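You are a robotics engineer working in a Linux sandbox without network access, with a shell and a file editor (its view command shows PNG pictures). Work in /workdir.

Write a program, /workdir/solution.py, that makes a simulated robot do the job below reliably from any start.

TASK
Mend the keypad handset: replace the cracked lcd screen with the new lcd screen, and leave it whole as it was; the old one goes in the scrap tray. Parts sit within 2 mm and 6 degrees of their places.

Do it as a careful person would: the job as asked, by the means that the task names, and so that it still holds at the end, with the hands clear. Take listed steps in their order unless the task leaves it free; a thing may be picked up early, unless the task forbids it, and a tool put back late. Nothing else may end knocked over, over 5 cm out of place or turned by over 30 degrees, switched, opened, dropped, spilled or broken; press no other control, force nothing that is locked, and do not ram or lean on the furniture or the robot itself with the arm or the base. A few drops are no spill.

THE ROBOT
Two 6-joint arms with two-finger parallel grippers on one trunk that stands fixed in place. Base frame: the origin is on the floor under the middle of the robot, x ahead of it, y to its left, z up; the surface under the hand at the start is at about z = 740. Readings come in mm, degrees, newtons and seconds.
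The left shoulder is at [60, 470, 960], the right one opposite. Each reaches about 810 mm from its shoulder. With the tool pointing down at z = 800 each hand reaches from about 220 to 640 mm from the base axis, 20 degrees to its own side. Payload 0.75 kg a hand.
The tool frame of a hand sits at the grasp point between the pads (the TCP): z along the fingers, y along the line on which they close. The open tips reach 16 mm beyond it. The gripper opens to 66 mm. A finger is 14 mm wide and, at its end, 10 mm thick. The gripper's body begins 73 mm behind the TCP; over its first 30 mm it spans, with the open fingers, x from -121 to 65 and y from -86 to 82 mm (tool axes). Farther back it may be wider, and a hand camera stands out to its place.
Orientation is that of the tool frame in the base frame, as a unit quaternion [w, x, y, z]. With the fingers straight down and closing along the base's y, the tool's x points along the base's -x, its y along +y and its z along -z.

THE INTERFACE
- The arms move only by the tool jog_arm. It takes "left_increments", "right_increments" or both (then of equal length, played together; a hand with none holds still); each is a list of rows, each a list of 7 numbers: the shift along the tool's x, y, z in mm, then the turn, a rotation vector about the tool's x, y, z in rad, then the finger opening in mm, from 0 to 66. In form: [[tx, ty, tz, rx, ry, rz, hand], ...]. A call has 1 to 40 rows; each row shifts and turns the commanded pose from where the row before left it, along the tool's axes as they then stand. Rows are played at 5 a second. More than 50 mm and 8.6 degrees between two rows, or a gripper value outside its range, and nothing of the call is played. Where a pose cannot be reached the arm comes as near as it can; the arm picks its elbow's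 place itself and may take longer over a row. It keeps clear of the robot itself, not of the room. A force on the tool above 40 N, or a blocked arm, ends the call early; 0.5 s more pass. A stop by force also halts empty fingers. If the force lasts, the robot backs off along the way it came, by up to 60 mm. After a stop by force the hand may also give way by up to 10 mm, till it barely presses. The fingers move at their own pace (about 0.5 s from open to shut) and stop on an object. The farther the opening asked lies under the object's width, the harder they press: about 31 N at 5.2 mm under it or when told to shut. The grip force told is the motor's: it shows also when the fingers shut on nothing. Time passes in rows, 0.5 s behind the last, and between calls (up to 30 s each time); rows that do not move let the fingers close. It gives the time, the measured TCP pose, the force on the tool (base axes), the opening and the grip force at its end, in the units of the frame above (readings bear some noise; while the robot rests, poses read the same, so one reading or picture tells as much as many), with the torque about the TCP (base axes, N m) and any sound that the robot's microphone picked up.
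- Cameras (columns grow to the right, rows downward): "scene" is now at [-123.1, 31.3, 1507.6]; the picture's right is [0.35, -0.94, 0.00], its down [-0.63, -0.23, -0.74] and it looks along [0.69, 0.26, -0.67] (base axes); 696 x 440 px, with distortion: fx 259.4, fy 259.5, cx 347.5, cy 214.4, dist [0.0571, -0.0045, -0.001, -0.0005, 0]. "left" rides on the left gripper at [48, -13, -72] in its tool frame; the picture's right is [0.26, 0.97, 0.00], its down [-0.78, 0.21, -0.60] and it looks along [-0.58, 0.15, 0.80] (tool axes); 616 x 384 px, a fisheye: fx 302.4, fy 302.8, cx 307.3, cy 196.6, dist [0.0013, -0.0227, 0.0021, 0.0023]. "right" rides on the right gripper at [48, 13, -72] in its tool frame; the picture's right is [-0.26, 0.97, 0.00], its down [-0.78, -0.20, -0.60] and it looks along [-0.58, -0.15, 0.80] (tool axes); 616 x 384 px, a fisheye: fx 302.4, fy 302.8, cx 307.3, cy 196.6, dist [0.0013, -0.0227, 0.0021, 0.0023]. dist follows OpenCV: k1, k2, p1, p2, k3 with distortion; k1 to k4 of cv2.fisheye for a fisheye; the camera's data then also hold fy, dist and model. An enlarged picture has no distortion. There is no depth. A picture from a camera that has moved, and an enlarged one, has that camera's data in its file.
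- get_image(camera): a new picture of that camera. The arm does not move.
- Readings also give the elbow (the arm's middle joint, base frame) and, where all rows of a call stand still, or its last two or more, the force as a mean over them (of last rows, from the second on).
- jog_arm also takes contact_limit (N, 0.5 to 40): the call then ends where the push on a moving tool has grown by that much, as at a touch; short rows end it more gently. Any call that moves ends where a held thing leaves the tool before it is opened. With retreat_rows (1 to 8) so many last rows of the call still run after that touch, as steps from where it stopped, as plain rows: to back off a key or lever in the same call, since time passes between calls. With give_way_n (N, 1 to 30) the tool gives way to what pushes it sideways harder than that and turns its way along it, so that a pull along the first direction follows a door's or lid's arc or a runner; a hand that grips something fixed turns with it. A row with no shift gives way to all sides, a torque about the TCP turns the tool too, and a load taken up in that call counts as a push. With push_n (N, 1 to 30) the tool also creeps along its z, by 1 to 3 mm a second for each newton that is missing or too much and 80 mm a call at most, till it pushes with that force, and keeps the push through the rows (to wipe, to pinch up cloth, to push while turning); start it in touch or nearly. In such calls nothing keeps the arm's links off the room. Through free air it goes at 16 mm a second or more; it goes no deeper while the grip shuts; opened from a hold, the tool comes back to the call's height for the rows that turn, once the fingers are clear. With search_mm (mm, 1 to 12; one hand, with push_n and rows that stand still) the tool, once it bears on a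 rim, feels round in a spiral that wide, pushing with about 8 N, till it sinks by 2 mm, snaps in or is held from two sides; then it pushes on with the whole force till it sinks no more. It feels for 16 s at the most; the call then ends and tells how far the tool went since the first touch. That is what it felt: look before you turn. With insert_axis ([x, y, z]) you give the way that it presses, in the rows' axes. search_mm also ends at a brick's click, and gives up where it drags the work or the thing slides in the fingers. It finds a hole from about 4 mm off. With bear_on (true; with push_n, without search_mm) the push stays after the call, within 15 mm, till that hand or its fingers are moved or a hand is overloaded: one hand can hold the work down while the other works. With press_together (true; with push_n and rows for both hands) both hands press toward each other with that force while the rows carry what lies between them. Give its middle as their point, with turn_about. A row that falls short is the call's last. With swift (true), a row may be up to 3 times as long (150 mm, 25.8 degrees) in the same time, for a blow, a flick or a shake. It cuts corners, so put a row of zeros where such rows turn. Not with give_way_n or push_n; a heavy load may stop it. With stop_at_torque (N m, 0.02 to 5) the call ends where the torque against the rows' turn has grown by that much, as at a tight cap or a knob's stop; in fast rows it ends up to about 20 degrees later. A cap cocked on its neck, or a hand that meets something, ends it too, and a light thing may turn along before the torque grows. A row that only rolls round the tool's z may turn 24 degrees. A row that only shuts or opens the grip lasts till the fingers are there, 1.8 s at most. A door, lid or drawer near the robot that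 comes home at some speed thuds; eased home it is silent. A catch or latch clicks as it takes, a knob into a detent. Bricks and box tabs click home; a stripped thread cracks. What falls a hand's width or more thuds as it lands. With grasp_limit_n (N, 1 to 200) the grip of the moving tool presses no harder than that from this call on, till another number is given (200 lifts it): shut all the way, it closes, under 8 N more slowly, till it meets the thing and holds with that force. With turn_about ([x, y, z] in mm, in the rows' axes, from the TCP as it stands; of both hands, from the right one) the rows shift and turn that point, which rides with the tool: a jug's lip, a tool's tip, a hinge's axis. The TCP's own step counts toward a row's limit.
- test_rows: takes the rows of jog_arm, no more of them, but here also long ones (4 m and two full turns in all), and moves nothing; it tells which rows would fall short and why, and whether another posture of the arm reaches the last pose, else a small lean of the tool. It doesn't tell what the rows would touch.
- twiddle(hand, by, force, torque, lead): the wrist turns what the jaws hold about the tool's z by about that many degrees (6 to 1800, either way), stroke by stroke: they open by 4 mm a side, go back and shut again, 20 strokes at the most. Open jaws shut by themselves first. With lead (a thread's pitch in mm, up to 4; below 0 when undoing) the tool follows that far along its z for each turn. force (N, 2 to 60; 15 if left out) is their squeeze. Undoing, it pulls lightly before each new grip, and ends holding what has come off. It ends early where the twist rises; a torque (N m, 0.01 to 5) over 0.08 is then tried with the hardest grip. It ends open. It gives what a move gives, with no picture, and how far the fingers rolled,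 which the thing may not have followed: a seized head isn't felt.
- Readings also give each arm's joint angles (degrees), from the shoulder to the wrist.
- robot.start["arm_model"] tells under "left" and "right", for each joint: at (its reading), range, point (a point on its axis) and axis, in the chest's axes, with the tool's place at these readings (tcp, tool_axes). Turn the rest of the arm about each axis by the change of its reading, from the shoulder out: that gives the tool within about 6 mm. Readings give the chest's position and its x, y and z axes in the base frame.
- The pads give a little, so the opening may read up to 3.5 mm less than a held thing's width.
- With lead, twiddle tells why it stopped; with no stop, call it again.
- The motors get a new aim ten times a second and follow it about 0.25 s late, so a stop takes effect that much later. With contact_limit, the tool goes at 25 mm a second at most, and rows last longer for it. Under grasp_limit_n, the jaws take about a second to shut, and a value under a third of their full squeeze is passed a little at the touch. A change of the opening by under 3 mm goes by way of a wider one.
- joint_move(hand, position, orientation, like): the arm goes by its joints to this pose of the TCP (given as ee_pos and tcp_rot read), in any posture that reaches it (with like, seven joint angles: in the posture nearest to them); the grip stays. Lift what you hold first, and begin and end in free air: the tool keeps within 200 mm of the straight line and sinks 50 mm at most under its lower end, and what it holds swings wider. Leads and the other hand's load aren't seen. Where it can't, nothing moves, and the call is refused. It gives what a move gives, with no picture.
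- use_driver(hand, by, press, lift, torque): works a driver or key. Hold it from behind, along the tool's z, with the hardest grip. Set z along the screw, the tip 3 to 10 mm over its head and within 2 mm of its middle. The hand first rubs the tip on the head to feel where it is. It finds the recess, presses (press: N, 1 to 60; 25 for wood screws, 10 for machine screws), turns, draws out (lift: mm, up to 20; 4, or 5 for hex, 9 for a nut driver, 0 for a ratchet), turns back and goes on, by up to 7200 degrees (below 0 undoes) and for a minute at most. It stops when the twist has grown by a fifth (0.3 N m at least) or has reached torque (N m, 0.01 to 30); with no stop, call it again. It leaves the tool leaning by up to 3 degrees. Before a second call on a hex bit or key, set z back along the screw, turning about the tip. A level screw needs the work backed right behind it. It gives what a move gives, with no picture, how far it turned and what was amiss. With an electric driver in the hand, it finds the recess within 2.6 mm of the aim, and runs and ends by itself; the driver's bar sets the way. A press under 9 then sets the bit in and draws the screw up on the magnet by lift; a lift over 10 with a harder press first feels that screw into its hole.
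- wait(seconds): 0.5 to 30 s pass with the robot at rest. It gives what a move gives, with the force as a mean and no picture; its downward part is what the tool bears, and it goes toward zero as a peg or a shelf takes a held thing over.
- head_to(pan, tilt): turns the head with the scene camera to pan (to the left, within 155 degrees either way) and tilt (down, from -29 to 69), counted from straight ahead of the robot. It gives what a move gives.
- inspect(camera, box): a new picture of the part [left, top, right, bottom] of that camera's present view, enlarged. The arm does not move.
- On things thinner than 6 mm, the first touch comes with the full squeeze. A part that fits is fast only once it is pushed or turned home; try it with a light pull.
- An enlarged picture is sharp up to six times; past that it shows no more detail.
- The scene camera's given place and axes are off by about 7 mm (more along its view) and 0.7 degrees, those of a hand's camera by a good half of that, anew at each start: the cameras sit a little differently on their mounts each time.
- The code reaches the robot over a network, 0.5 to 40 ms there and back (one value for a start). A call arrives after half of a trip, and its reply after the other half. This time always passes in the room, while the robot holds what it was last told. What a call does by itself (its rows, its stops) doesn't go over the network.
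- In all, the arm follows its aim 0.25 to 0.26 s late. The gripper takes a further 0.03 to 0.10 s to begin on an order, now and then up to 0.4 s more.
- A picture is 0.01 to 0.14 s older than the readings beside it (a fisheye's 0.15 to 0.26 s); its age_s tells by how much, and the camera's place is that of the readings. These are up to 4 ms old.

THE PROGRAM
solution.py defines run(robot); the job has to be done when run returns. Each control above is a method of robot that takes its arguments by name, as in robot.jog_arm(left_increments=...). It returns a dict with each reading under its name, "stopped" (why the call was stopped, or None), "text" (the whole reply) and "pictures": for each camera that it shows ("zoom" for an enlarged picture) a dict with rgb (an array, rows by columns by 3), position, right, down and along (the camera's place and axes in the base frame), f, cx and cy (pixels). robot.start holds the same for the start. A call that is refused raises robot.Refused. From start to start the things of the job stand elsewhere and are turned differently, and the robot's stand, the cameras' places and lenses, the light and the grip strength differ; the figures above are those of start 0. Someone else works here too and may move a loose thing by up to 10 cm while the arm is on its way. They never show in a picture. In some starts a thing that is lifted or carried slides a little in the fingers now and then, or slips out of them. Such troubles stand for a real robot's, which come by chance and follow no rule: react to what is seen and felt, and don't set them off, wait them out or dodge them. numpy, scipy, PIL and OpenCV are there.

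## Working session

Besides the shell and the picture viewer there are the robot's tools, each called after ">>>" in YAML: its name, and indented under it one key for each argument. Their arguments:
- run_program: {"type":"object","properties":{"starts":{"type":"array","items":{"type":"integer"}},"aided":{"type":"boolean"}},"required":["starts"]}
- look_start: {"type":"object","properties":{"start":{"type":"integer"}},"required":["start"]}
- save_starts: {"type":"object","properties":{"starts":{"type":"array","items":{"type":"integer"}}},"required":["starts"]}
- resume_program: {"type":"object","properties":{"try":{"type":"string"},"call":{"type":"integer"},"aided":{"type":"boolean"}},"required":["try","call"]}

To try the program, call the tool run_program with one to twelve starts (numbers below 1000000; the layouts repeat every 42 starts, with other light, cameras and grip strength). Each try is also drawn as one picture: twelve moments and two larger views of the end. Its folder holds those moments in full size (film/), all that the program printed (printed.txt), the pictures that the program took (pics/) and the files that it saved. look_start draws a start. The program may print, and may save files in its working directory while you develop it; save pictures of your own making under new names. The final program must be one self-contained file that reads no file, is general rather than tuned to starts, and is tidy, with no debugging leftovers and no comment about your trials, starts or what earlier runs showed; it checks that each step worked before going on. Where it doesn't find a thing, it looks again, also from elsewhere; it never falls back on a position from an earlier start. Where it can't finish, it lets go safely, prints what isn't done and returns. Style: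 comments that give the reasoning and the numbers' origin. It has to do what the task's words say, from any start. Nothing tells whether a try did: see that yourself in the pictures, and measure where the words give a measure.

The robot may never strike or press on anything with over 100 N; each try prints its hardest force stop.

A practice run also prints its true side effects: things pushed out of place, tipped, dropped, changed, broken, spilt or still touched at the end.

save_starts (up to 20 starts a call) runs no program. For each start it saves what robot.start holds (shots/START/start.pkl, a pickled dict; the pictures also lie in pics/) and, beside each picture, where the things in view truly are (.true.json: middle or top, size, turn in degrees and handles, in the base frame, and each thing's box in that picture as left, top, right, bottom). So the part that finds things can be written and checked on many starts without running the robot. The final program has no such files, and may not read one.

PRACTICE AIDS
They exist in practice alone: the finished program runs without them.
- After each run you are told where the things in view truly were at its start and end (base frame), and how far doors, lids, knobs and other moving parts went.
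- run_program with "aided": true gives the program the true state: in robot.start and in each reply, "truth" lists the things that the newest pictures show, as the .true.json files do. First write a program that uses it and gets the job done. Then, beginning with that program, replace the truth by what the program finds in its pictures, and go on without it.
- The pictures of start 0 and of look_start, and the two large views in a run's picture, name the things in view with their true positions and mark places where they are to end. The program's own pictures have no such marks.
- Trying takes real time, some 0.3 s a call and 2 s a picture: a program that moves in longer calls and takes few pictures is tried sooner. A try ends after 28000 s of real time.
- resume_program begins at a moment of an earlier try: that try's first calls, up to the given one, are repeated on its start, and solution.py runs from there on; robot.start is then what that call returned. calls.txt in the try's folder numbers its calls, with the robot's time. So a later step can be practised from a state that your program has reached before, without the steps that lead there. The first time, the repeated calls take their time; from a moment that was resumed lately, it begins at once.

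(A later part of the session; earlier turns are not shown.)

View /tmp/m.png

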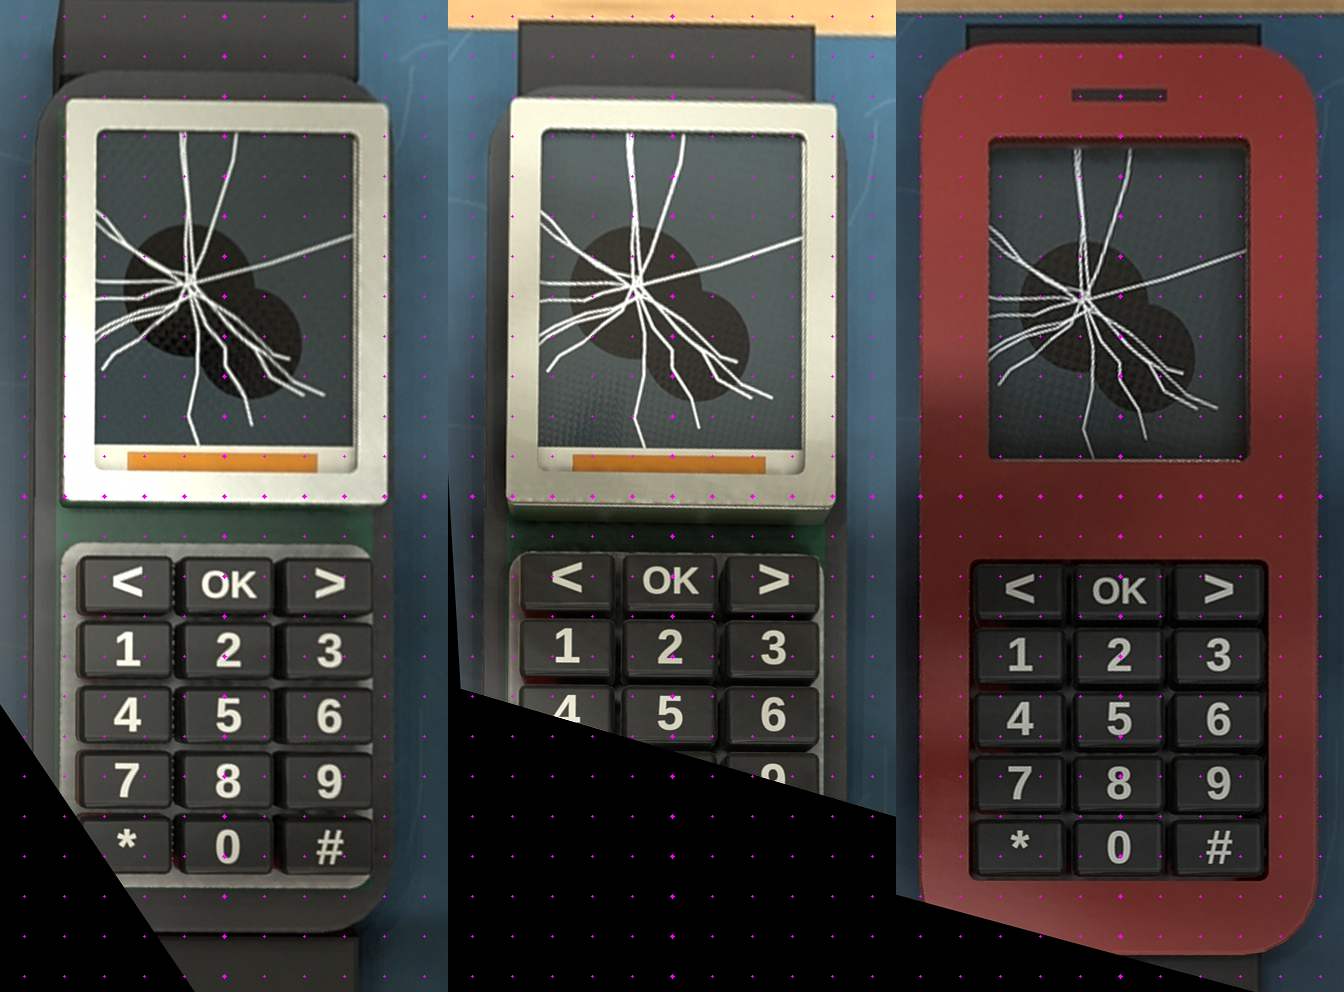

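```bash
cd /workdir; ls; ls dev runs; wc -l dev/*.py; cat dev/core.py
```

```text
dev
pics
runs
shots
solution.py
start0
dev:
an1.py
an2.py
ba1.py
ba2.py
ba3.py
ba4.py
ba5.py
base.py
core.py
devtools.py
e1.py
e2.py
kin.py
mont.py
off.py
trk.py
vis.py

runs:
002_start2
003_start2
004_start2
005_start2
006_start2
   17 dev/an1.py
   14 dev/an2.py
   24 dev/ba1.py
   43 dev/ba2.py
   34 dev/ba3.py
    7 dev/ba4.py
   21 dev/ba5.py
   65 dev/base.py
  421 dev/core.py
   37 dev/devtools.py
   52 dev/e1.py
   18 dev/e2.py
   31 dev/kin.py
   13 dev/mont.py
   47 dev/off.py
  102 dev/trk.py
   15 dev/vis.py
  961 total
import itertools

import cv2
import numpy as np
from scipy.ndimage import gaussian_filter1d
from scipy.spatial.transform import Rotation

inv = np.linalg.inv
norm = np.linalg.norm


class Trouble(Exception):
    """A step could not be done or did not pass its check."""


# ---------------------------------------------------------------- poses

def pose(x=0.0, y=0.0, z=0.0, roll=0.0, pitch=0.0, yaw=0.0):
    """A 4 x 4 pose from mm and degrees."""
    T = np.eye(4)
    T[:3, :3] = Rotation.from_euler("xyz", [roll, pitch, yaw], degrees=True).as_matrix()
    T[:3, 3] = x, y, z
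    return T


def from_vector(v):
    """A pose from a shift (mm) and a rotation vector (degrees)."""
    T = np.eye(4)
    T[:3, :3] = Rotation.from_rotvec(v[3:], degrees=True).as_matrix()
    T[:3, 3] = v[:3]
    return T


def to_vector(T):
    return np.r_[T[:3, 3], Rotation.from_matrix(T[:3, :3]).as_rotvec(degrees=True)]


def gap(A, B):
    """Shift and turn that take pose A to pose B, along the axes that both are given in."""
    turn = Rotation.from_matrix(B[:3, :3] @ A[:3, :3].T).as_rotvec(degrees=True)
    return np.r_[B[:3, 3] - A[:3, 3], turn]


def moved(T, v):
    """Pose T shifted and turned about its own origin by v, along the outer axes."""
    M = from_vector(np.r_[v, np.zeros(6 - len(v))])
    M[:3, :3] = M[:3, :3] @ T[:3, :3]
    M[:3, 3] += T[:3, 3]
    return M


def raised(T, dz):
    return moved(T, [0.0, 0.0, dz])


def apply(T, points):
    return np.asarray(points, float) @ T[:3, :3].T + T[:3, 3]


def yaw_of(T):
    return np.degrees(np.arctan2(T[1, 0], T[0, 0]))


def camera_pose(picture):
    T = np.eye(4)
    axes = np.stack([picture["right"], picture["down"], picture["along"]], axis=1)
    T[:3, :3] = Rotation.from_matrix(axes).as_matrix()
    T[:3, 3] = picture["position"]
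    return T


# ---------------------------------------------------------------- edges in pictures

BRIGHT = np.array([1, 1, 1]) / 3.0
RED = np.array([1.0, -0.5, -0.5])
BLUE = np.array([-1.0, 0.0, 1.0])
YELLOW = np.array([0.3, 0.7, -1.0])
ORANGE = np.array([1.0, 0.0, -1.0])
GREEN = np.array([-0.5, 1.0, -0.5])
ANY = np.zeros(3)


def line(a, b, colour, piece=5.0):
    """Edge pieces (start, end, colour) from a to b; the colour is stronger on their left."""
    a, b = np.array(a, float), np.array(b, float)
    count = max(1, int(round(norm(b - a) / piece)))
    ends = a + np.linspace(0, 1, count + 1)[:, None] * (b - a)
    return np.c_[ends[:-1], ends[1:], np.tile(colour, (count, 1))]


def rectangle(x0, x1, y0, y1, z, colour, corner=1.0, piece=5.0, sides="rfln"):
    """The right, far, left and near side of a level rectangle with the colour inside."""
    c = corner
    ends = {"r": ((x0 + c, y0, z), (x1 - c, y0, z)), "f": ((x1, y0 + c, z), (x1, y1 - c, z)),
            "l": ((x1 - c, y1, z), (x0 + c, y1, z)), "n": ((x0, y1 - c, z), (x0, y0 + c, z))}
    return np.vstack([line(*ends[s], colour, piece) for s in sides] + [np.zeros((0, 9))])


def facing(eye, x0, x1, y0, y1):
    """The sides of an upright box whose outer walls show from eye, and the others."""
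    shows = {"r": eye[1] < y0, "f": eye[0] > x1, "l": eye[1] > y1, "n": eye[0] < x0}
    return [s for s in shows if shows[s]], [s for s in shows if not shows[s]]


def pixels(picture, points):
    """Where points given in the camera's axes show in the picture."""
    x, y, z = np.moveaxis(points, -1, 0)
    if picture.get("model") == "fisheye":
        radius = np.maximum(np.hypot(x, y), 1e-9)
        angle = np.arctan2(radius, z)
        scale = angle * np.polyval([*picture["dist"][::-1], 1.0], angle ** 2) / radius
    else:
        scale = 1.0 / np.maximum(z, 1.0)
        if picture.get("model") == "radial":
            k1, k2 = picture["dist"][:2]
            scale = scale * np.polyval([k2, k1, 1.0], np.minimum((x * x + y * y) * scale ** 2, 4.0))
    return np.stack([picture["f"] * x * scale + picture["cx"],
                     picture.get("fy", picture["f"]) * y * scale + picture["cy"]], axis=-1)


def piece_pixels(picture, T, edges):
    """Both ends of each piece in the picture, and its normal toward the coloured side."""
    a, b = pixels(picture, apply(T, edges[:, :3])), pixels(picture, apply(T, edges[:, 3:6]))
    along = (b - a) / np.maximum(norm(b - a, axis=1), 1e-6)[:, None]
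    return a, b, np.c_[along[:, 1], -along[:, 0]]


def measure_edges(picture, T, edges, reach):
    """For each piece the best edge within reach pixels across it, and whether there is one.

    The edge is chosen on the logarithm of the colours, which ignores shade and colour cast, and
    placed on the plain colours, where blur spreads it evenly to both sides."""
    a, b, normal = piece_pixels(picture, T, edges)
    across = np.arange(-np.ceil(reach) - 5, np.ceil(reach) + 5.1, 0.5)
    spots = a[:, None] + np.linspace(0.05, 0.95, 9)[None, :, None] * (b - a)[:, None]
    grid = (spots[:, :, None] + across[:, None] * normal[:, None, None]).astype(np.float32)
    grid = grid.reshape(-1, len(across), 2)
    profile = cv2.remap(picture["rgb"].astype(np.float32), grid[..., 0], grid[..., 1],
                        cv2.INTER_LINEAR, borderMode=cv2.BORDER_REPLICATE)
    profile = profile.reshape(len(edges), 9, len(across), 3).mean(axis=1)
    step = 5 * gaussian_filter1d(np.log(profile + 12), 2.0, axis=1, order=1)
    score = (step * edges[:, None, 6:9]).sum(axis=2)
    unsigned = ~edges[:, 6:9].any(axis=1)
    score[unsigned] = np.abs(step[unsigned]).mean(axis=2)
    peak = np.zeros(score.shape, bool)
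    peak[:, 1:-1] = (score[:, 1:-1] >= score[:, :-2]) & (score[:, 1:-1] >= score[:, 2:])
    merit = score * peak * (np.abs(across) <= reach) * np.exp(-0.5 * (across / reach) ** 2)
    rows, best = np.arange(len(edges)), merit.argmax(axis=1)
    found = merit[rows, best] > 0.035
    slope = gaussian_filter1d(profile, 1.6, axis=1, order=1)
    slope = (slope * slope[rows, best][:, None]).sum(axis=2)
    near = np.clip(best[:, None] + np.arange(-3, 4), 1, len(across) - 2)
    best = near[rows, slope[rows[:, None], near].argmax(axis=1)]
    lo, mid, hi = (slope[rows, best + k] for k in (-1, 0, 1))
    offset = across[best] + np.clip(0.25 * (lo - hi) / np.minimum(lo - 2 * mid + hi, -1e-9), -0.5, 0.5)
    size = np.array(picture["rgb"].shape[1::-1])
    inside = (np.minimum(a, b) > 3).all(axis=1) & (np.maximum(a, b) < size - 4).all(axis=1)
    return (a + b) / 2 + offset[:, None] * normal, found & inside, inside


def misses(picture, T, edges, spots):
    a, _, normal = piece_pixels(picture, T, edges)
    return ((spots - a) * normal).sum(axis=1)


class Fit:
    """A thing's pose in the camera's axes, and how well its edges bear that out."""

    def __init__(self, T, hits, shown, spread):
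        self.T, self.hits, self.shown, self.spread = T, hits, shown, spread
        self.share = hits / max(shown, 1)


def fit_edges(views, guess, slack, reach):
    """Moves the guessed pose till the model's edges lie on those of the pictures.

    views: (picture, edges as a function of the pose) for pictures from one camera place.
    slack: how far the guess may be off, along and about the thing's own axes (mm, degrees).
    reach: the first search width in mm; it narrows to three pixels."""
    slack = np.maximum(np.array(slack, float), 1e-3)
    widest = max(3.0, reach * views[0][0]["f"] / norm(guess[:3, 3]))
    v = np.zeros(6)
    for width in [*np.geomspace(widest, 3.0, 2 + int(2.5 * np.log(widest / 3))), 3.0]:
        T = guess @ from_vector(v)
        seen = []
        for picture, model in views:
            edges = model(T)
            if len(edges) < 4:
                return Fit(guess, 0, 0, slack)
            spots, found, inside = measure_edges(picture, T, edges, width)
            seen.append((picture, edges[found], spots[found], inside.sum()))

        def errors(u):
            return np.concatenate([misses(p, guess @ from_vector(u), e, s) for p, e, s, _ in seen])

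        r = errors(v)
        J = np.stack([(errors(v + 0.01 * d) - r) / 0.01 for d in np.eye(6)], axis=1)
        scale, step = width / 6, np.zeros(6)
        for loosen in (4, 2, 1, 1, 1, 1):
            weight = 1 / ((loosen * scale) ** 2 + (r + J @ step) ** 2)
            weight *= weight * (loosen * scale) ** 2
            H = J.T @ (weight[:, None] * J) + np.diag(slack ** -2)
            step = np.linalg.solve(H, -J.T @ (weight * r) - v / slack ** 2)
        v = v + step
    hits = int((np.abs(errors(v)) < 1.0).sum())
    return Fit(guess @ from_vector(v), hits, sum(s[3] for s in seen), np.sqrt(np.diag(inv(H))))


# ---------------------------------------------------------------- the arms

TIP = pose(3.7, 0, 15.0)
FINGER_SKEW = 4.25


def finger_edges(opening):
    """The fingers' outline as their own camera sees it, in the frame of the tips."""
    pieces = []
    for side in (-1, 1):
        y = side * (opening / 2 - 0.18)
        near, far = np.array([4.9, y, 0]), np.array([-4.9, y, 0])
        back, out = np.array([-0.28, side * 0.098, -1]), np.array([0.28, side * 0.44, -1])
        outer = near + [0, side * 2.46, 0]
        pieces += [line(near - [1.5, 0, 0], far + [1.5, 0, 0], -side * BRIGHT, 2.3),
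                   line(far + 2 * back, far + 40 * back, -side * BRIGHT, 4),
                   line(outer + 2 * out, outer + 28 * out, side * BRIGHT, 3.6)]
    edges = np.vstack(pieces)
    skew = pose(pitch=FINGER_SKEW)
    return np.c_[apply(skew, edges[:, :3]), apply(skew, edges[:, 3:6]), edges[:, 6:]]


class Chain:
    """Kinematics of one arm, from the joint angles (degrees) to the fingertips."""
    JOINTS = [0, 1, 3, 4, 5, 6]

    def __init__(self, model, chest):
        self.at = np.array(model["at"])[self.JOINTS]
        self.range = np.array(model["range"])[self.JOINTS]
        self.points = np.array(model["point"])[self.JOINTS] + chest
        self.axes = np.array(model["axis"])[self.JOINTS]
        self.axes /= norm(self.axes, axis=1)[:, None]
        tool = np.eye(4)
        tool[:3, :3] = Rotation.from_matrix(np.transpose(model["tool_axes"])).as_matrix()
        tool[:3, 3] = np.add(model["tcp"], chest)
        self.home = tool @ TIP
        self.shoulder = self.points[1]
        self.wrist = apply(inv(self.home), self.points[4])

    def forward(self, q):
        """The tips' pose, and its change for a degree of each joint."""
        turns = Rotation.from_rotvec(self.axes * (q - self.at)[:, None], degrees=True).as_matrix()
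        T, axes, points = np.eye(4), [], []
        for axis, point, turn in zip(self.axes, self.points, turns):
            axes.append(T[:3, :3] @ axis)
            points.append(apply(T, point))
            link = np.eye(4)
            link[:3, :3], link[:3, 3] = turn, point - turn @ point
            T = T @ link
        T = T @ self.home
        return T, np.vstack([np.radians(np.cross(axes, T[:3, 3] - np.array(points)).T), np.transpose(axes)])

    def inverse(self, T, q):
        for _ in range(60):
            at, J = self.forward(q)
            step = np.linalg.solve(J.T @ J + 1e-4 * np.eye(6), J.T @ gap(at, T))
            q = q + step * min(1.0, 10 / max(np.abs(step).max(), 1e-9))
            q[2] = max(q[2], 15.0)
            if np.abs(step).max() < 1e-4:
                break
        return q

    def stretch(self, T):
        """How far the wrist is from the shoulder with the tips at T."""
        return norm(apply(T, self.wrist) - self.shoulder)


class Arm:
    def __init__(self, robot, side):
        self.robot, self.side = robot, side
        start = robot.start
        self.chain = Chain(start["arm_model"][side], np.array(start["chest position"]))
        self.lens = start["pictures"][side]
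        self.twist = np.eye(4)
        self.read(start)
        self.command = self.reading
        self.grip = float(np.clip(self.opening, 0, 66))
        self.camera = inv(self.reading) @ camera_pose(self.lens)
        self.lag = np.array([[0, -0.6, 0.25, 0, -0.3, 0], [0.38, 0.8, 0.55, 0.5, 0.15, 0.45]]).T
        self.lag_cov = np.tile(np.diag([0.3, 0.12]) ** 2, (6, 1, 1))

    def read(self, reply):
        w, x, y, z = reply[self.side + "_tcp_rot"]
        tool = np.eye(4)
        tool[:3, :3] = Rotation.from_quat([x, y, z, w]).as_matrix()
        tool[:3, 3] = reply[self.side + "_ee_pos"]
        told = np.array(reply[self.side + "_joint angles"])[Chain.JOINTS]
        at, J = self.chain.forward(told)
        weight = np.array([1, 1, 1, 0.6, 0.6, 0.6])
        A = np.vstack([J * weight[:, None], np.eye(6)])
        self.q = told + np.linalg.lstsq(A, np.r_[gap(at, tool @ TIP) * weight, np.zeros(6)], rcond=None)[0]
        self.reading = self.chain.forward(self.q)[0]
        self.opening = reply[self.side + "_opening"]
        self.force = np.array(reply[self.side + "_force"])
        self.reply = reply

    @property
    def tips(self):
        return self.reading @ self.twist

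    def joints_for(self, tips):
        return self.chain.inverse(tips @ inv(self.twist), self.q)

    def play(self, aims, grip=None, step=30.0, **options):
        """Sends the command straight through the given poses, one row or more for each."""
        if grip is not None:
            self.grip = float(grip)
        rows, tool = [], self.command @ inv(TIP)
        for aim in aims:
            first, way = tool, gap(tool, aim @ inv(TIP))
            count = int(np.ceil(max(norm(way[:3]) / step, norm(way[3:]) / 7.0, 1e-6)))
            for k in range(1, count + 1):
                after = moved(first, way * k / count)
                v = to_vector(inv(tool) @ after)
                rows.append([*v[:3].tolist(), *np.radians(v[3:]).tolist(), self.grip])
                tool = after
        self.command = aims[-1]
        before = self.q
        for k in range(0, len(rows), 40):
            self.read(self.robot.jog_arm(**{self.side + "_increments": rows[k:k + 40]}, **options))
            if self.reply["stopped"]:
                self.command = self.aim(self.q)
                self.lag_cov[:, 0, 0] += 0.5 ** 2
                break
        self.lag_cov[:, 0, 0] += 0.02 ** 2 + (0.01 * norm((self.q - before)[:5])) ** 2
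        return self.reply["stopped"]

    def aim(self, q, way=0.0):
        """The command under which the joints rest at q, or slide to it in the given ways."""
        return self.chain.forward(q + self.lag[:, 0] + way * self.lag[:, 1])[0]

    def move(self, *path, grip=None, step=30.0, **options):
        aims = [self.aim(self.joints_for(T)) for T in path]
        return self.play(aims + aims[-1:], grip, step, **options)

    SUBSETS = np.array(list(itertools.product([False, True], repeat=6))[1:])

    def nudge(self, target, lever=0.5, learn=True):
        """One correction toward target, with the joints that can do it most exactly."""
        weight = np.array([1, 1, 1, lever, lever, lever])
        error = gap(self.tips, target) * weight
        J = self.chain.forward(self.q)[1] * weight[:, None]
        noise = (0.05 * norm(J, axis=0)) ** 2
        best = (np.inf, None)
        for used in self.SUBSETS:
            dq = np.zeros(6)
            dq[used] = np.linalg.lstsq(J[:, used], error, rcond=None)[0]
            best = min(best, (norm(J @ dq - error) ** 2 + noise[used].sum(), dq), key=lambda b: b[0])
        dq = best[1] if norm(error) < 3 else self.joints_for(target) - self.q
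        way, goal = np.sign(dq), self.q + dq
        push, rest = self.aim(goal, way), self.aim(goal)
        self.play([push, push, push, rest])
        if learn:
            for j in np.flatnonzero(way):
                h, P = np.array([1.0, way[j]]), self.lag_cov[j]
                gain = P @ h / (h @ P @ h + 0.06 ** 2)
                self.lag[j] += gain * np.clip(goal[j] - self.q[j], -0.6, 0.6)
                self.lag_cov[j] = P - np.outer(gain, h @ P) + np.diag([0.02, 0.02]) ** 2
            self.lag[:, 1] = np.clip(self.lag[:, 1], 0.05, 1.6)

    def off(self, target, lever=0.5):
        e = gap(self.tips, target)
        return norm(np.r_[e[:3], lever * e[3:]])

    def settle(self, target, within=0.4, tries=12, lever=0.5):
        for _ in range(tries):
            if self.off(target, lever) < within:
                return True
            self.nudge(target, lever)
        return self.off(target, lever) < within

    def set_grip(self, opening, rows=2, **options):
        self.play([self.command] * rows, opening, **options)

    def photo(self, points, margin=8):
        """An enlarged picture of the hand's camera that holds the given points."""
        spots = pixels(self.lens, apply(inv(self.tips @ self.camera), points))
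        size = np.array(self.lens["rgb"].shape[1::-1])
        lo = np.clip(spots.min(axis=0) - margin, [70, 0], size - [170, 100])
        hi = np.clip(spots.max(axis=0) + margin, lo + 100, size - [70, 0])
        reply = self.robot.inspect(camera=self.side, box=[int(v) for v in (*lo, *hi)])
        if self.side + "_ee_pos" in reply:
            self.read(reply)
        return reply["pictures"]["zoom"]

    def calibrate(self):
        """Finds the camera's true place from the fingers, seen at two openings."""
        views = []
        for opening in (66, 40):
            self.set_grip(opening, 3)
            edges = finger_edges(self.opening)
            views.append((self.photo(apply(self.tips, edges[:, :3]), 20), lambda T, e=edges: e))
        fits = [fit_edges(views, inv(self.camera) @ pose(x, y, 0), [4, 4, 4, 0.3, 0.3, 0.3], 3.0)
                for x in (-4, 0, 4) for y in (-4, 0, 4)]
        best = max(fits, key=lambda f: f.hits)
        if best.share < 0.6:
            return False
        self.camera = inv(best.T)
        self.calibration = best
        return True

    def level_by(self, T):
        """Takes T, a level thing in the camera's axes, to correct the hand's read tilt."""
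        up = (self.reading @ self.camera @ T)[:3, 2]
        fix = Rotation.align_vectors([[0, 0, 1.0]], [up])[0].as_matrix()
        self.twist = np.eye(4)
        self.twist[:3, :3] = self.reading[:3, :3].T @ fix @ self.reading[:3, :3]
        return self.tips @ self.camera @ T


def hand_pose(lean, x=0.0, y=0.0, z=0.0):
    """The tips over a part's frame: closing across it, the fingers leaning ahead along its x."""
    return pose(x, y, z, pitch=180 - lean)
```

```bash
cd /workdir; cat dev/devtools.py dev/e1.py dev/e2.py dev/off.py dev/mont.py
```

```text
# ---------------- dev only
import pickle
from PIL import Image
np.set_printoptions(precision=2, suppress=True, linewidth=170)
class Log:
    def __init__(s,robot):
        s.robot=robot; s.start=robot.start; s.Refused=robot.Refused; s.log=[]
    def __getattr__(s,n):
        f=getattr(s.robot,n)
        def g(**kw):
            r=f(**kw)
            d={k:v for k,v in r.items() if k not in('pictures',)}
            d['pictures']={c:{a:b for a,b in p.items() if a!='rgb'} for c,p in r.get('pictures',{}).items()}
            s.log.append((n,kw,d))
            for l in r['text'].split('\n'):
                if 'sound' in l or 'heard' in l or 'stopped' in l: print('   >>',len(s.log),l)
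            return r
        return g
    def dump(s): pickle.dump(({k:v for k,v in s.start.items() if k!='pictures'},s.log),open('log.pkl','wb'))
def draw(pic,T,E):
    im=pic['rgb'].copy()
    M,ok,ins=measure_edges(pic,T,E,3); r=misses(pic,T,E,M)
    A,B,_=piece_pixels(pic,T,E)
    P=lambda u:tuple(int(round(x*16)) for x in np.clip(u,-1e4,1e4))
    for a,b,o,e in zip(A,B,ok,r):
        cv2.line(im,P(a+.3*(b-a)),P(b-.3*(b-a)),(0,255,0) if o and abs(e)<1 else (255,0,255),1,cv2.LINE_AA,4)
    return im
def keep(name,pic,**kw):
    Image.fromarray(pic['rgb']).save(name+'.png')
    pickle.dump(dict(pic={k:v for k,v in pic.items() if k!='rgb'},**kw),open(name+'.pkl','wb'))
def truth(robot,name):
    import json
    t=robot.start['truth']
    t=t['things'] if isinstance(t,dict) else t
    for k in t:
        if k['name']==name: return k
def eye_of(T): return inv(T)[:3,3]
def holder_edges(T): return rectangle(-80,80,-42,42,-16,BLUE,3,8)
def front_edges(T):
    e=eye_of(T); sh,hid=facing(e,-57.5,57.5,-25,25)
    return np.vstack([rectangle(-57.5,57.5,-25,25,6,RED,12,6,hid),rectangle(-48.1,-7.9,-18.7,18.7,6,-RED),rectangle(4.6,45.7,-16.5,16.5,6,-RED)])
def run(robot):
    robot=Log(robot)
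    try: go(robot)
    finally: robot.dump()
def go(robot):
    L,R=Arm(robot,'left'),Arm(robot,'right')
    L.move(hand_pose(0,330,330,1000))
    R.move(hand_pose(4,400,-130,930))
    print(R.calibrate(),R.calibration.hits,R.calibration.shown,R.calibration.spread,R.camera)
    B=pose(332,-225,750,yaw=-17)
    corners=lambda T,a,b,z:apply(T,[[a,b,z],[a,-b,z],[-a,b,z],[-a,-b,z]])
    for i,h in enumerate([hand_pose(4,10,0,110),hand_pose(20,30,20,70),pose(yaw=70)@hand_pose(15,30,0,90),pose(yaw=-70)@hand_pose(15,30,0,90),pose(yaw=0)@hand_pose(-15,30,0,90)]):
        R.move(B@h,grip=66); p=R.photo(corners(B,90,70,0)); keep(f'b{i}',p,T=inv(R.tips@R.camera)@B)
    H=pose(365,-50,770)
    def look(name,model,reach=3):
        nonlocal H
        p=R.photo(corners(H,82,44,-16))
        f=fit_edges([(p,model)],inv(R.tips@R.camera)@H,[5,5,5,2,2,2],reach)
        old=H; H=R.level_by(f.T)
        print(name,f.hits,f.shown,f.spread,'H',to_vector(H),'twist',to_vector(R.twist)[3:],'tips in H',gap(hand_pose(4),inv(H)@R.tips))
        keep(name,p,T=f.T); return p,f
    both=lambda T:np.vstack([holder_edges(T),front_edges(T)])
    R.move(H@hand_pose(4,0,0,50))
    look('h0',both,8)
    def settle(t):
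        for i in range(10):
            if R.off(t)<.4: break
            R.nudge(t); print('   ',gap(R.tips,t))
        print('   lag',R.lag.T.ravel())
    settle(H@hand_pose(4,0,0,50)); look('h1',both)
    R.move(H@hand_pose(4,0,0,20),grip=58);settle(H@hand_pose(4,0,0,15)); look('h2',both)
    settle(H@hand_pose(4,0,0,8)); look('h3',both)
    settle(H@hand_pose(4,0,0,0)); look('h4',both)
    R.set_grip(0,4); print(R.reply['text']); look('h5',both)
    t=R.tips
    for dz in range(3,40,3):
        R.move(raised(t,dz)); print(dz,gap(t,R.tips),R.force,R.opening)
    look('h6',holder_edges)
    R.move(raised(t,50),B@hand_pose(4,0,-28,60)); keep('c0',R.photo(corners(B,90,70,0)),T=inv(R.tips@R.camera)@B)
    robot.head_to(pan=-8,tilt=55)
    sc=robot.get_image(camera='scene')['pictures']['scene']
    u=pixels(sc,apply(inv(camera_pose(sc)),H[:3,3]))
    keep('s0',robot.inspect(camera='scene',box=[int(u[0]-35),int(u[1]-22),int(u[0]+35),int(u[1]+22)])['pictures']['zoom'])
    L.move(hand_pose(4,330,100,900),H@pose(yaw=-70)@hand_pose(15,20,0,50))
    keep('l0',L.photo(corners(H,62,30,0)),T=inv(L.tips@L.camera)@H)
    L.move(H@pose(yaw=-30)@hand_pose(20,20,0,40))
    keep('l1',L.photo(corners(H,62,30,0)),T=inv(L.tips@L.camera)@H)
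def run(robot):
    robot=Log(robot)
    np.set_printoptions(formatter={'float':lambda x:'%5.2f'%x})
    L,R=Arm(robot,'left'),Arm(robot,'right')
    L.move(hand_pose(0,330,330,1000))
    t=hand_pose(4,380,-50,830)
    R.move(t); robot.wait(seconds=25); R.set_grip(66)
    qc=R.chain.inverse(R.command,R.q); q0=R.q.copy()
    F=lambda d:R.chain.forward(qc+d)[0]
    e=np.eye(6)
    def show(n): print('#',n,R.q-q0,R.force,np.array(R.reply['right_moment']),R.reply['time'])
    for g in [60,50,60,50,60,50,60,50]: R.set_grip(g,3); show(f'grip{g}')
    for k in [1,2,3,4,5,6,5,4,3,2,1,0,-1,-2,-3,-2,-1,0]: R.play([F(e[4]*.12*k)]); show('j5 %5.2f'%(.12*k))
    for k in [1,2,3,4,5,6,5,4,3,2,1,0,-1,-2,-3,-4,-5,0]: R.play([F(e[3]*.16*k)]); show('j4 %5.2f'%(.16*k))
    for i in range(5): R.play([F(e[4]*.8),F(0*e[4])]); show('j5pulse')
    for i in range(5): R.play([F(e[0]*.3),F(0*e[4])]); show('j1pulse')
    for i in range(5): R.play([F(e[1]*.6),F(0*e[4])]); show('j2pulse')
    robot.dump()
import sys,json,glob,pickle; sys.path.insert(0,'/workdir/dev')
exec(open('/workdir/dev/core.py').read()); exec(open('/workdir/dev/devtools.py').read())
from scipy.optimize import least_squares
def kept(f):
    d=pickle.load(open(f+'.pkl','rb')); d['pic']['rgb']=np.array(Image.open(f+'.png').convert('RGB')); return d
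def ortho(pic,T,x,y,z,s,grid=10):
    X,Y=np.meshgrid(x[1]-(np.arange(int((x[1]-x[0])*s))+.5)/s,y[1]-(np.arange(int((y[1]-y[0])*s))+.5)/s,indexing='ij')
    uv=pixels(pic,apply(T,np.stack([X,Y,0*X+z],-1))).astype(np.float32)
    im=cv2.remap(pic['rgb'],uv[...,0],uv[...,1],cv2.INTER_CUBIC)
    if grid:
        for a in range(int(np.ceil(x[0]/grid))*grid,x[1],grid):
            for b in range(int(np.ceil(y[0]/grid))*grid,y[1],grid):
                cv2.circle(im,(int((y[1]-b)*s),int((x[1]-a)*s)),2 if a==0 or b==0 else 1,(255,0,255),-1)
    return im
def bundle(pics,Ts,modelf,par,free,rngs=(8,4,3)):
    par=dict(par);Ts=list(Ts)
    for rng in rngs:
        eyes=[inv(T)[:3,3] for T in Ts]; D=[]
        for i,(p,T,e) in enumerate(zip(pics,Ts,eyes)):
            M,ok,_=measure_edges(p,T,modelf(par,e,i),rng);D.append((M,ok))
        n=len(free);v=np.zeros(n+6*len(pics))
        def res(i,v):
            q=dict(par);q.update({k:par[k]+x for k,x in zip(free,v)})
            return misses(pics[i],Ts[i]@from_vector(v[n+6*i:n+6*i+6]),modelf(q,eyes[i],i)[D[i][1]],D[i][0][D[i][1]])
        r=[];J=[]
        for i in range(len(pics)):
            r0=res(i,v);Ji=np.zeros((len(r0),len(v)))
            for k in [*range(n),*range(n+6*i,n+6*i+6)]:
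                u=v.copy();u[k]+=1e-4;Ji[:,k]=(res(i,u)-r0)/1e-4
            r.append(r0);J.append(Ji)
        r=np.concatenate(r);J=np.vstack(J)
        for sc in (4,2,1,1,1,1,1):
            s=sc*rng/6;w=s**2/(s**2+(r+J@v)**2)**2
            H=J.T@(w[:,None]*J)+np.diag(np.r_[np.ones(n)*.1,np.ones(len(v)-n)*.05]);v=np.linalg.solve(H,-J.T@(w*r))
        par.update({k:par[k]+x for k,x in zip(free,v)})
        Ts=[T@from_vector(v[n+6*i:n+6*i+6]) for i,T in enumerate(Ts)]
    sd=np.sqrt(np.diag(inv(H)))[:n]*.4
    print('med %.2f'%np.median(np.abs(r+J@v)),' '.join('%s=%.2f(%.2f)'%(k,par[k],s) for k,s in zip(free,sd)))
    return par,Ts
def rectn(x0,x1,y0,y1,z,c,m=1,n=(5,5),sides='rfln'):
    ends={"r":((x0+m,y0,z),(x1-m,y0,z)),"f":((x1,y0+m,z),(x1,y1-m,z)),"l":((x1-m,y1,z),(x0+m,y1,z)),"n":((x0,y1-m,z),(x0,y0+m,z))}
    return np.vstack([line(*ends[s],c,norm(np.subtract(*ends[s]))/n[s in'fn']) for s in sides]+[np.zeros((0,9))])
def show(ims,cols,f='/tmp/m.png',scale=1):
    H=max(i.shape[0] for i in ims);W=max(i.shape[1] for i in ims);m=np.zeros((H*((len(ims)+cols-1)//cols),W*cols,3),np.uint8)
    for k,i in enumerate(ims): m[k//cols*H:k//cols*H+i.shape[0],k%cols*W:k%cols*W+i.shape[1]]=i
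    if scale!=1:m=cv2.resize(m,None,fx=scale,fy=scale,interpolation=cv2.INTER_AREA)
    Image.fromarray(m).save(f)
import sys
from PIL import Image, ImageDraw
def mont(files,cols,out='/tmp/m.png',scale=1.0):
    ims=[Image.open(f).convert('RGB') for f in files]
    ims=[im.resize((int(im.width*scale),int(im.height*scale)),Image.LANCZOS) for im in ims]
    W=max(i.width for i in ims);H=max(i.height for i in ims)
    m=Image.new('RGB',(W*cols,H*((len(ims)+cols-1)//cols)))
    for i,im in enumerate(ims):
        ImageDraw.Draw(im).text((3,3),'/'.join(files[i].split('/')[-2:]),fill=(255,255,0))
        m.paste(im,((i%cols)*W,(i//cols)*H))
    m.save(out)
if __name__=='__main__':
    mont(sys.argv[4:],int(sys.argv[1]),sys.argv[3],float(sys.argv[2]))
```

View /workdir/start0/pics/000_scene.png

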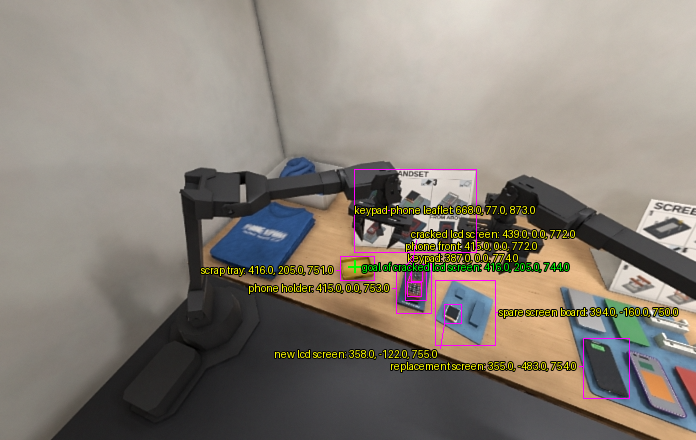

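```bash
cd /workdir; ls runs/005_start2 runs/005_start2/pics shots/2 shots/2/pics; python3 dev/mont.py 3 0.7 /tmp/m.png runs/005_start2/{b0,h1,h4,l0,c0,s0}.png; cat shots/2/pics/*scene*.true.json | head -c 3000
```

```text
runs/005_start2:
b0.pkl
b0.png
b1.pkl
b1.png
b2.pkl
b2.png
b3.pkl
b3.png
b4.pkl
b4.png
c0.pkl
c0.png
calls.txt
film
film.png
h0.pkl
h0.png
h1.pkl
h1.png
h2.pkl
h2.png
h3.pkl
h3.png
h4.pkl
h4.png
h5.pkl
h5.png
h6.pkl
h6.png
l0.pkl
l0.png
l1.pkl
l1.png
log.pkl
pics
printed.txt
s0.pkl
s0.png
solution.py

runs/005_start2/pics:
000_left.json
000_left.png
000_right.json
000_right.png
000_scene.json
000_scene.png
005_zoom.json
005_zoom.png
007_zoom.json
007_zoom.png
009_zoom.json
009_zoom.png
012_zoom.json
012_zoom.png
014_zoom.json
014_zoom.png
017_zoom.json
017_zoom.png
019_zoom.json
019_zoom.png
022_zoom.json
022_zoom.png
035_zoom.json
035_zoom.png
050_zoom.json
050_zoom.png
063_zoom.json
063_zoom.png
077_zoom.json
077_zoom.png
079_zoom.json
079_zoom.png
095_zoom.json
095_zoom.png
098_zoom.json
098_zoom.png
100_scene.json
100_scene.png
101_zoom.json
101_zoom.png
103_zoom.json
103_zoom.png
106_zoom.json
106_zoom.png

shots/2:
pics
start.pkl

shots/2/pics:
000_left.json
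000_left.png
000_left.true.json
000_right.json
000_right.png
000_right.true.json
000_scene.json
000_scene.png
000_scene.true.json
{"time_s": 0.0, "things": [{"name": "new lcd screen", "centre": [298.0, -186.0, 755.0], "size": [36.0, 46.0, 4.0], "yaw": -107.0, "tilt": 0, "foot_top_z": [753.0, 757.0], "box": [469, 278, 491, 300]}, {"name": "keypad phone", "centre": [365.0, -50.0, 767.0], "size": [47.0, 112.0, 10.0], "yaw": -90.0, "tilt": 0, "foot_top_z": [762.0, 772.0]}, {"name": "keypad", "centre": [337.0, -50.0, 774.0], "size": [40.0, 44.0, 7.0], "yaw": -90.0, "tilt": 0, "foot_top_z": [770.0, 777.0], "box": [423, 247, 439, 263]}, {"name": "screen bezel", "centre": [389.0, -50.0, 773.0], "size": [41.0, 51.0, 5.0], "yaw": -90.0, "tilt": 0, "foot_top_z": [770.0, 775.0]}, {"name": "phone front", "centre": [365.0, -50.0, 772.0], "size": [50.0, 115.0, 8.0], "yaw": -90.0, "tilt": 0, "foot_top_z": [768.0, 776.0], "box": [420, 228, 446, 268]}, {"name": "cracked lcd screen", "centre": [389.0, -50.0, 772.0], "size": [36.0, 46.0, 4.0], "yaw": -90.0, "tilt": 0, "foot_top_z": [770.0, 774.0], "box": [427, 232, 442, 247]}, {"name": "scrap", "top": [403.0, 137.0, 744.0], "size": [104.0, 74.0], "yaw": -127.0}, {"name": "spare screen board", "centre": [332.0, -225.0, 750.0], "size": [130.0, 170.0, 20.0], "yaw": -107.0, "tilt": 0, "foot_top_z": [740.0, 760.0], "box": [459, 249, 532, 326]}, {"name": "scrap tray", "centre": [403.0, 137.0, 751.0], "size": [110.0, 80.0, 22.0], "yaw": -127.0, "tilt": 0, "foot_top_z": [740.0, 762.0], "box": [349, 202, 392, 242]}, {"name": "phone holder", "centre": [365.0, -50.0, 753.0], "size": [84.0, 160.0, 27.0], "yaw": -90.0, "tilt": 0, "foot_top_z": [740.0, 767.0], "box": [409, 224, 451, 283]}, {"name": "keypad phone leaflet", "centre": [700.0, -173.0, 873.0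], "size": [420.0, 193.0, 265.0], "yaw": -73.0, "tilt": 0, "foot_top_z": [740.0, 1005.0], "box": [420, 94, 603, 206]}, {"name": "pressure plate", "centre": [465.0, -533.0, 757.0], "size": [60.0, 128.0, 8.0], "yaw": -90.0, "tilt": 0, "foot_top_z": [753.0, 761.0], "box": [613, 251, 652, 303]}, {"name": "replacement screen", "centre": [305.0, -533.0, 754.0], "size": [57.0, 125.0, 2.0], "yaw": -90.0, "tilt": 0, "foot_top_z": [753.0, 755.0], "box": [624, 308, 667, 372]}, {"name": "phone board", "centre": [385.0, -625.0, 746.0], "size": [266.0, 314.0, 13.0], "yaw": -90.0, "tilt": 0, "foot_top_z": [740.0, 753.0], "box": [604, 250, 722, 401]}, {"name": "foam pad", "centre": [465.0, -625.0, 755.0], "size": [60.0, 128.0, 5.0], "yaw": -90.0, "tilt": 0, "foot_top_z": [753.0, 758.0], "box": [655, 263, 700, 318]}, {"name": "purple phone", "centre": [305.0, -625.0, 757.0], "size": [60.0, 128.0, 8.0], "yaw": -90.0, "tilt": 0, "foot_top_z": [753.0, 761.0], "box": [671, 321, 722, 392]}]}
```

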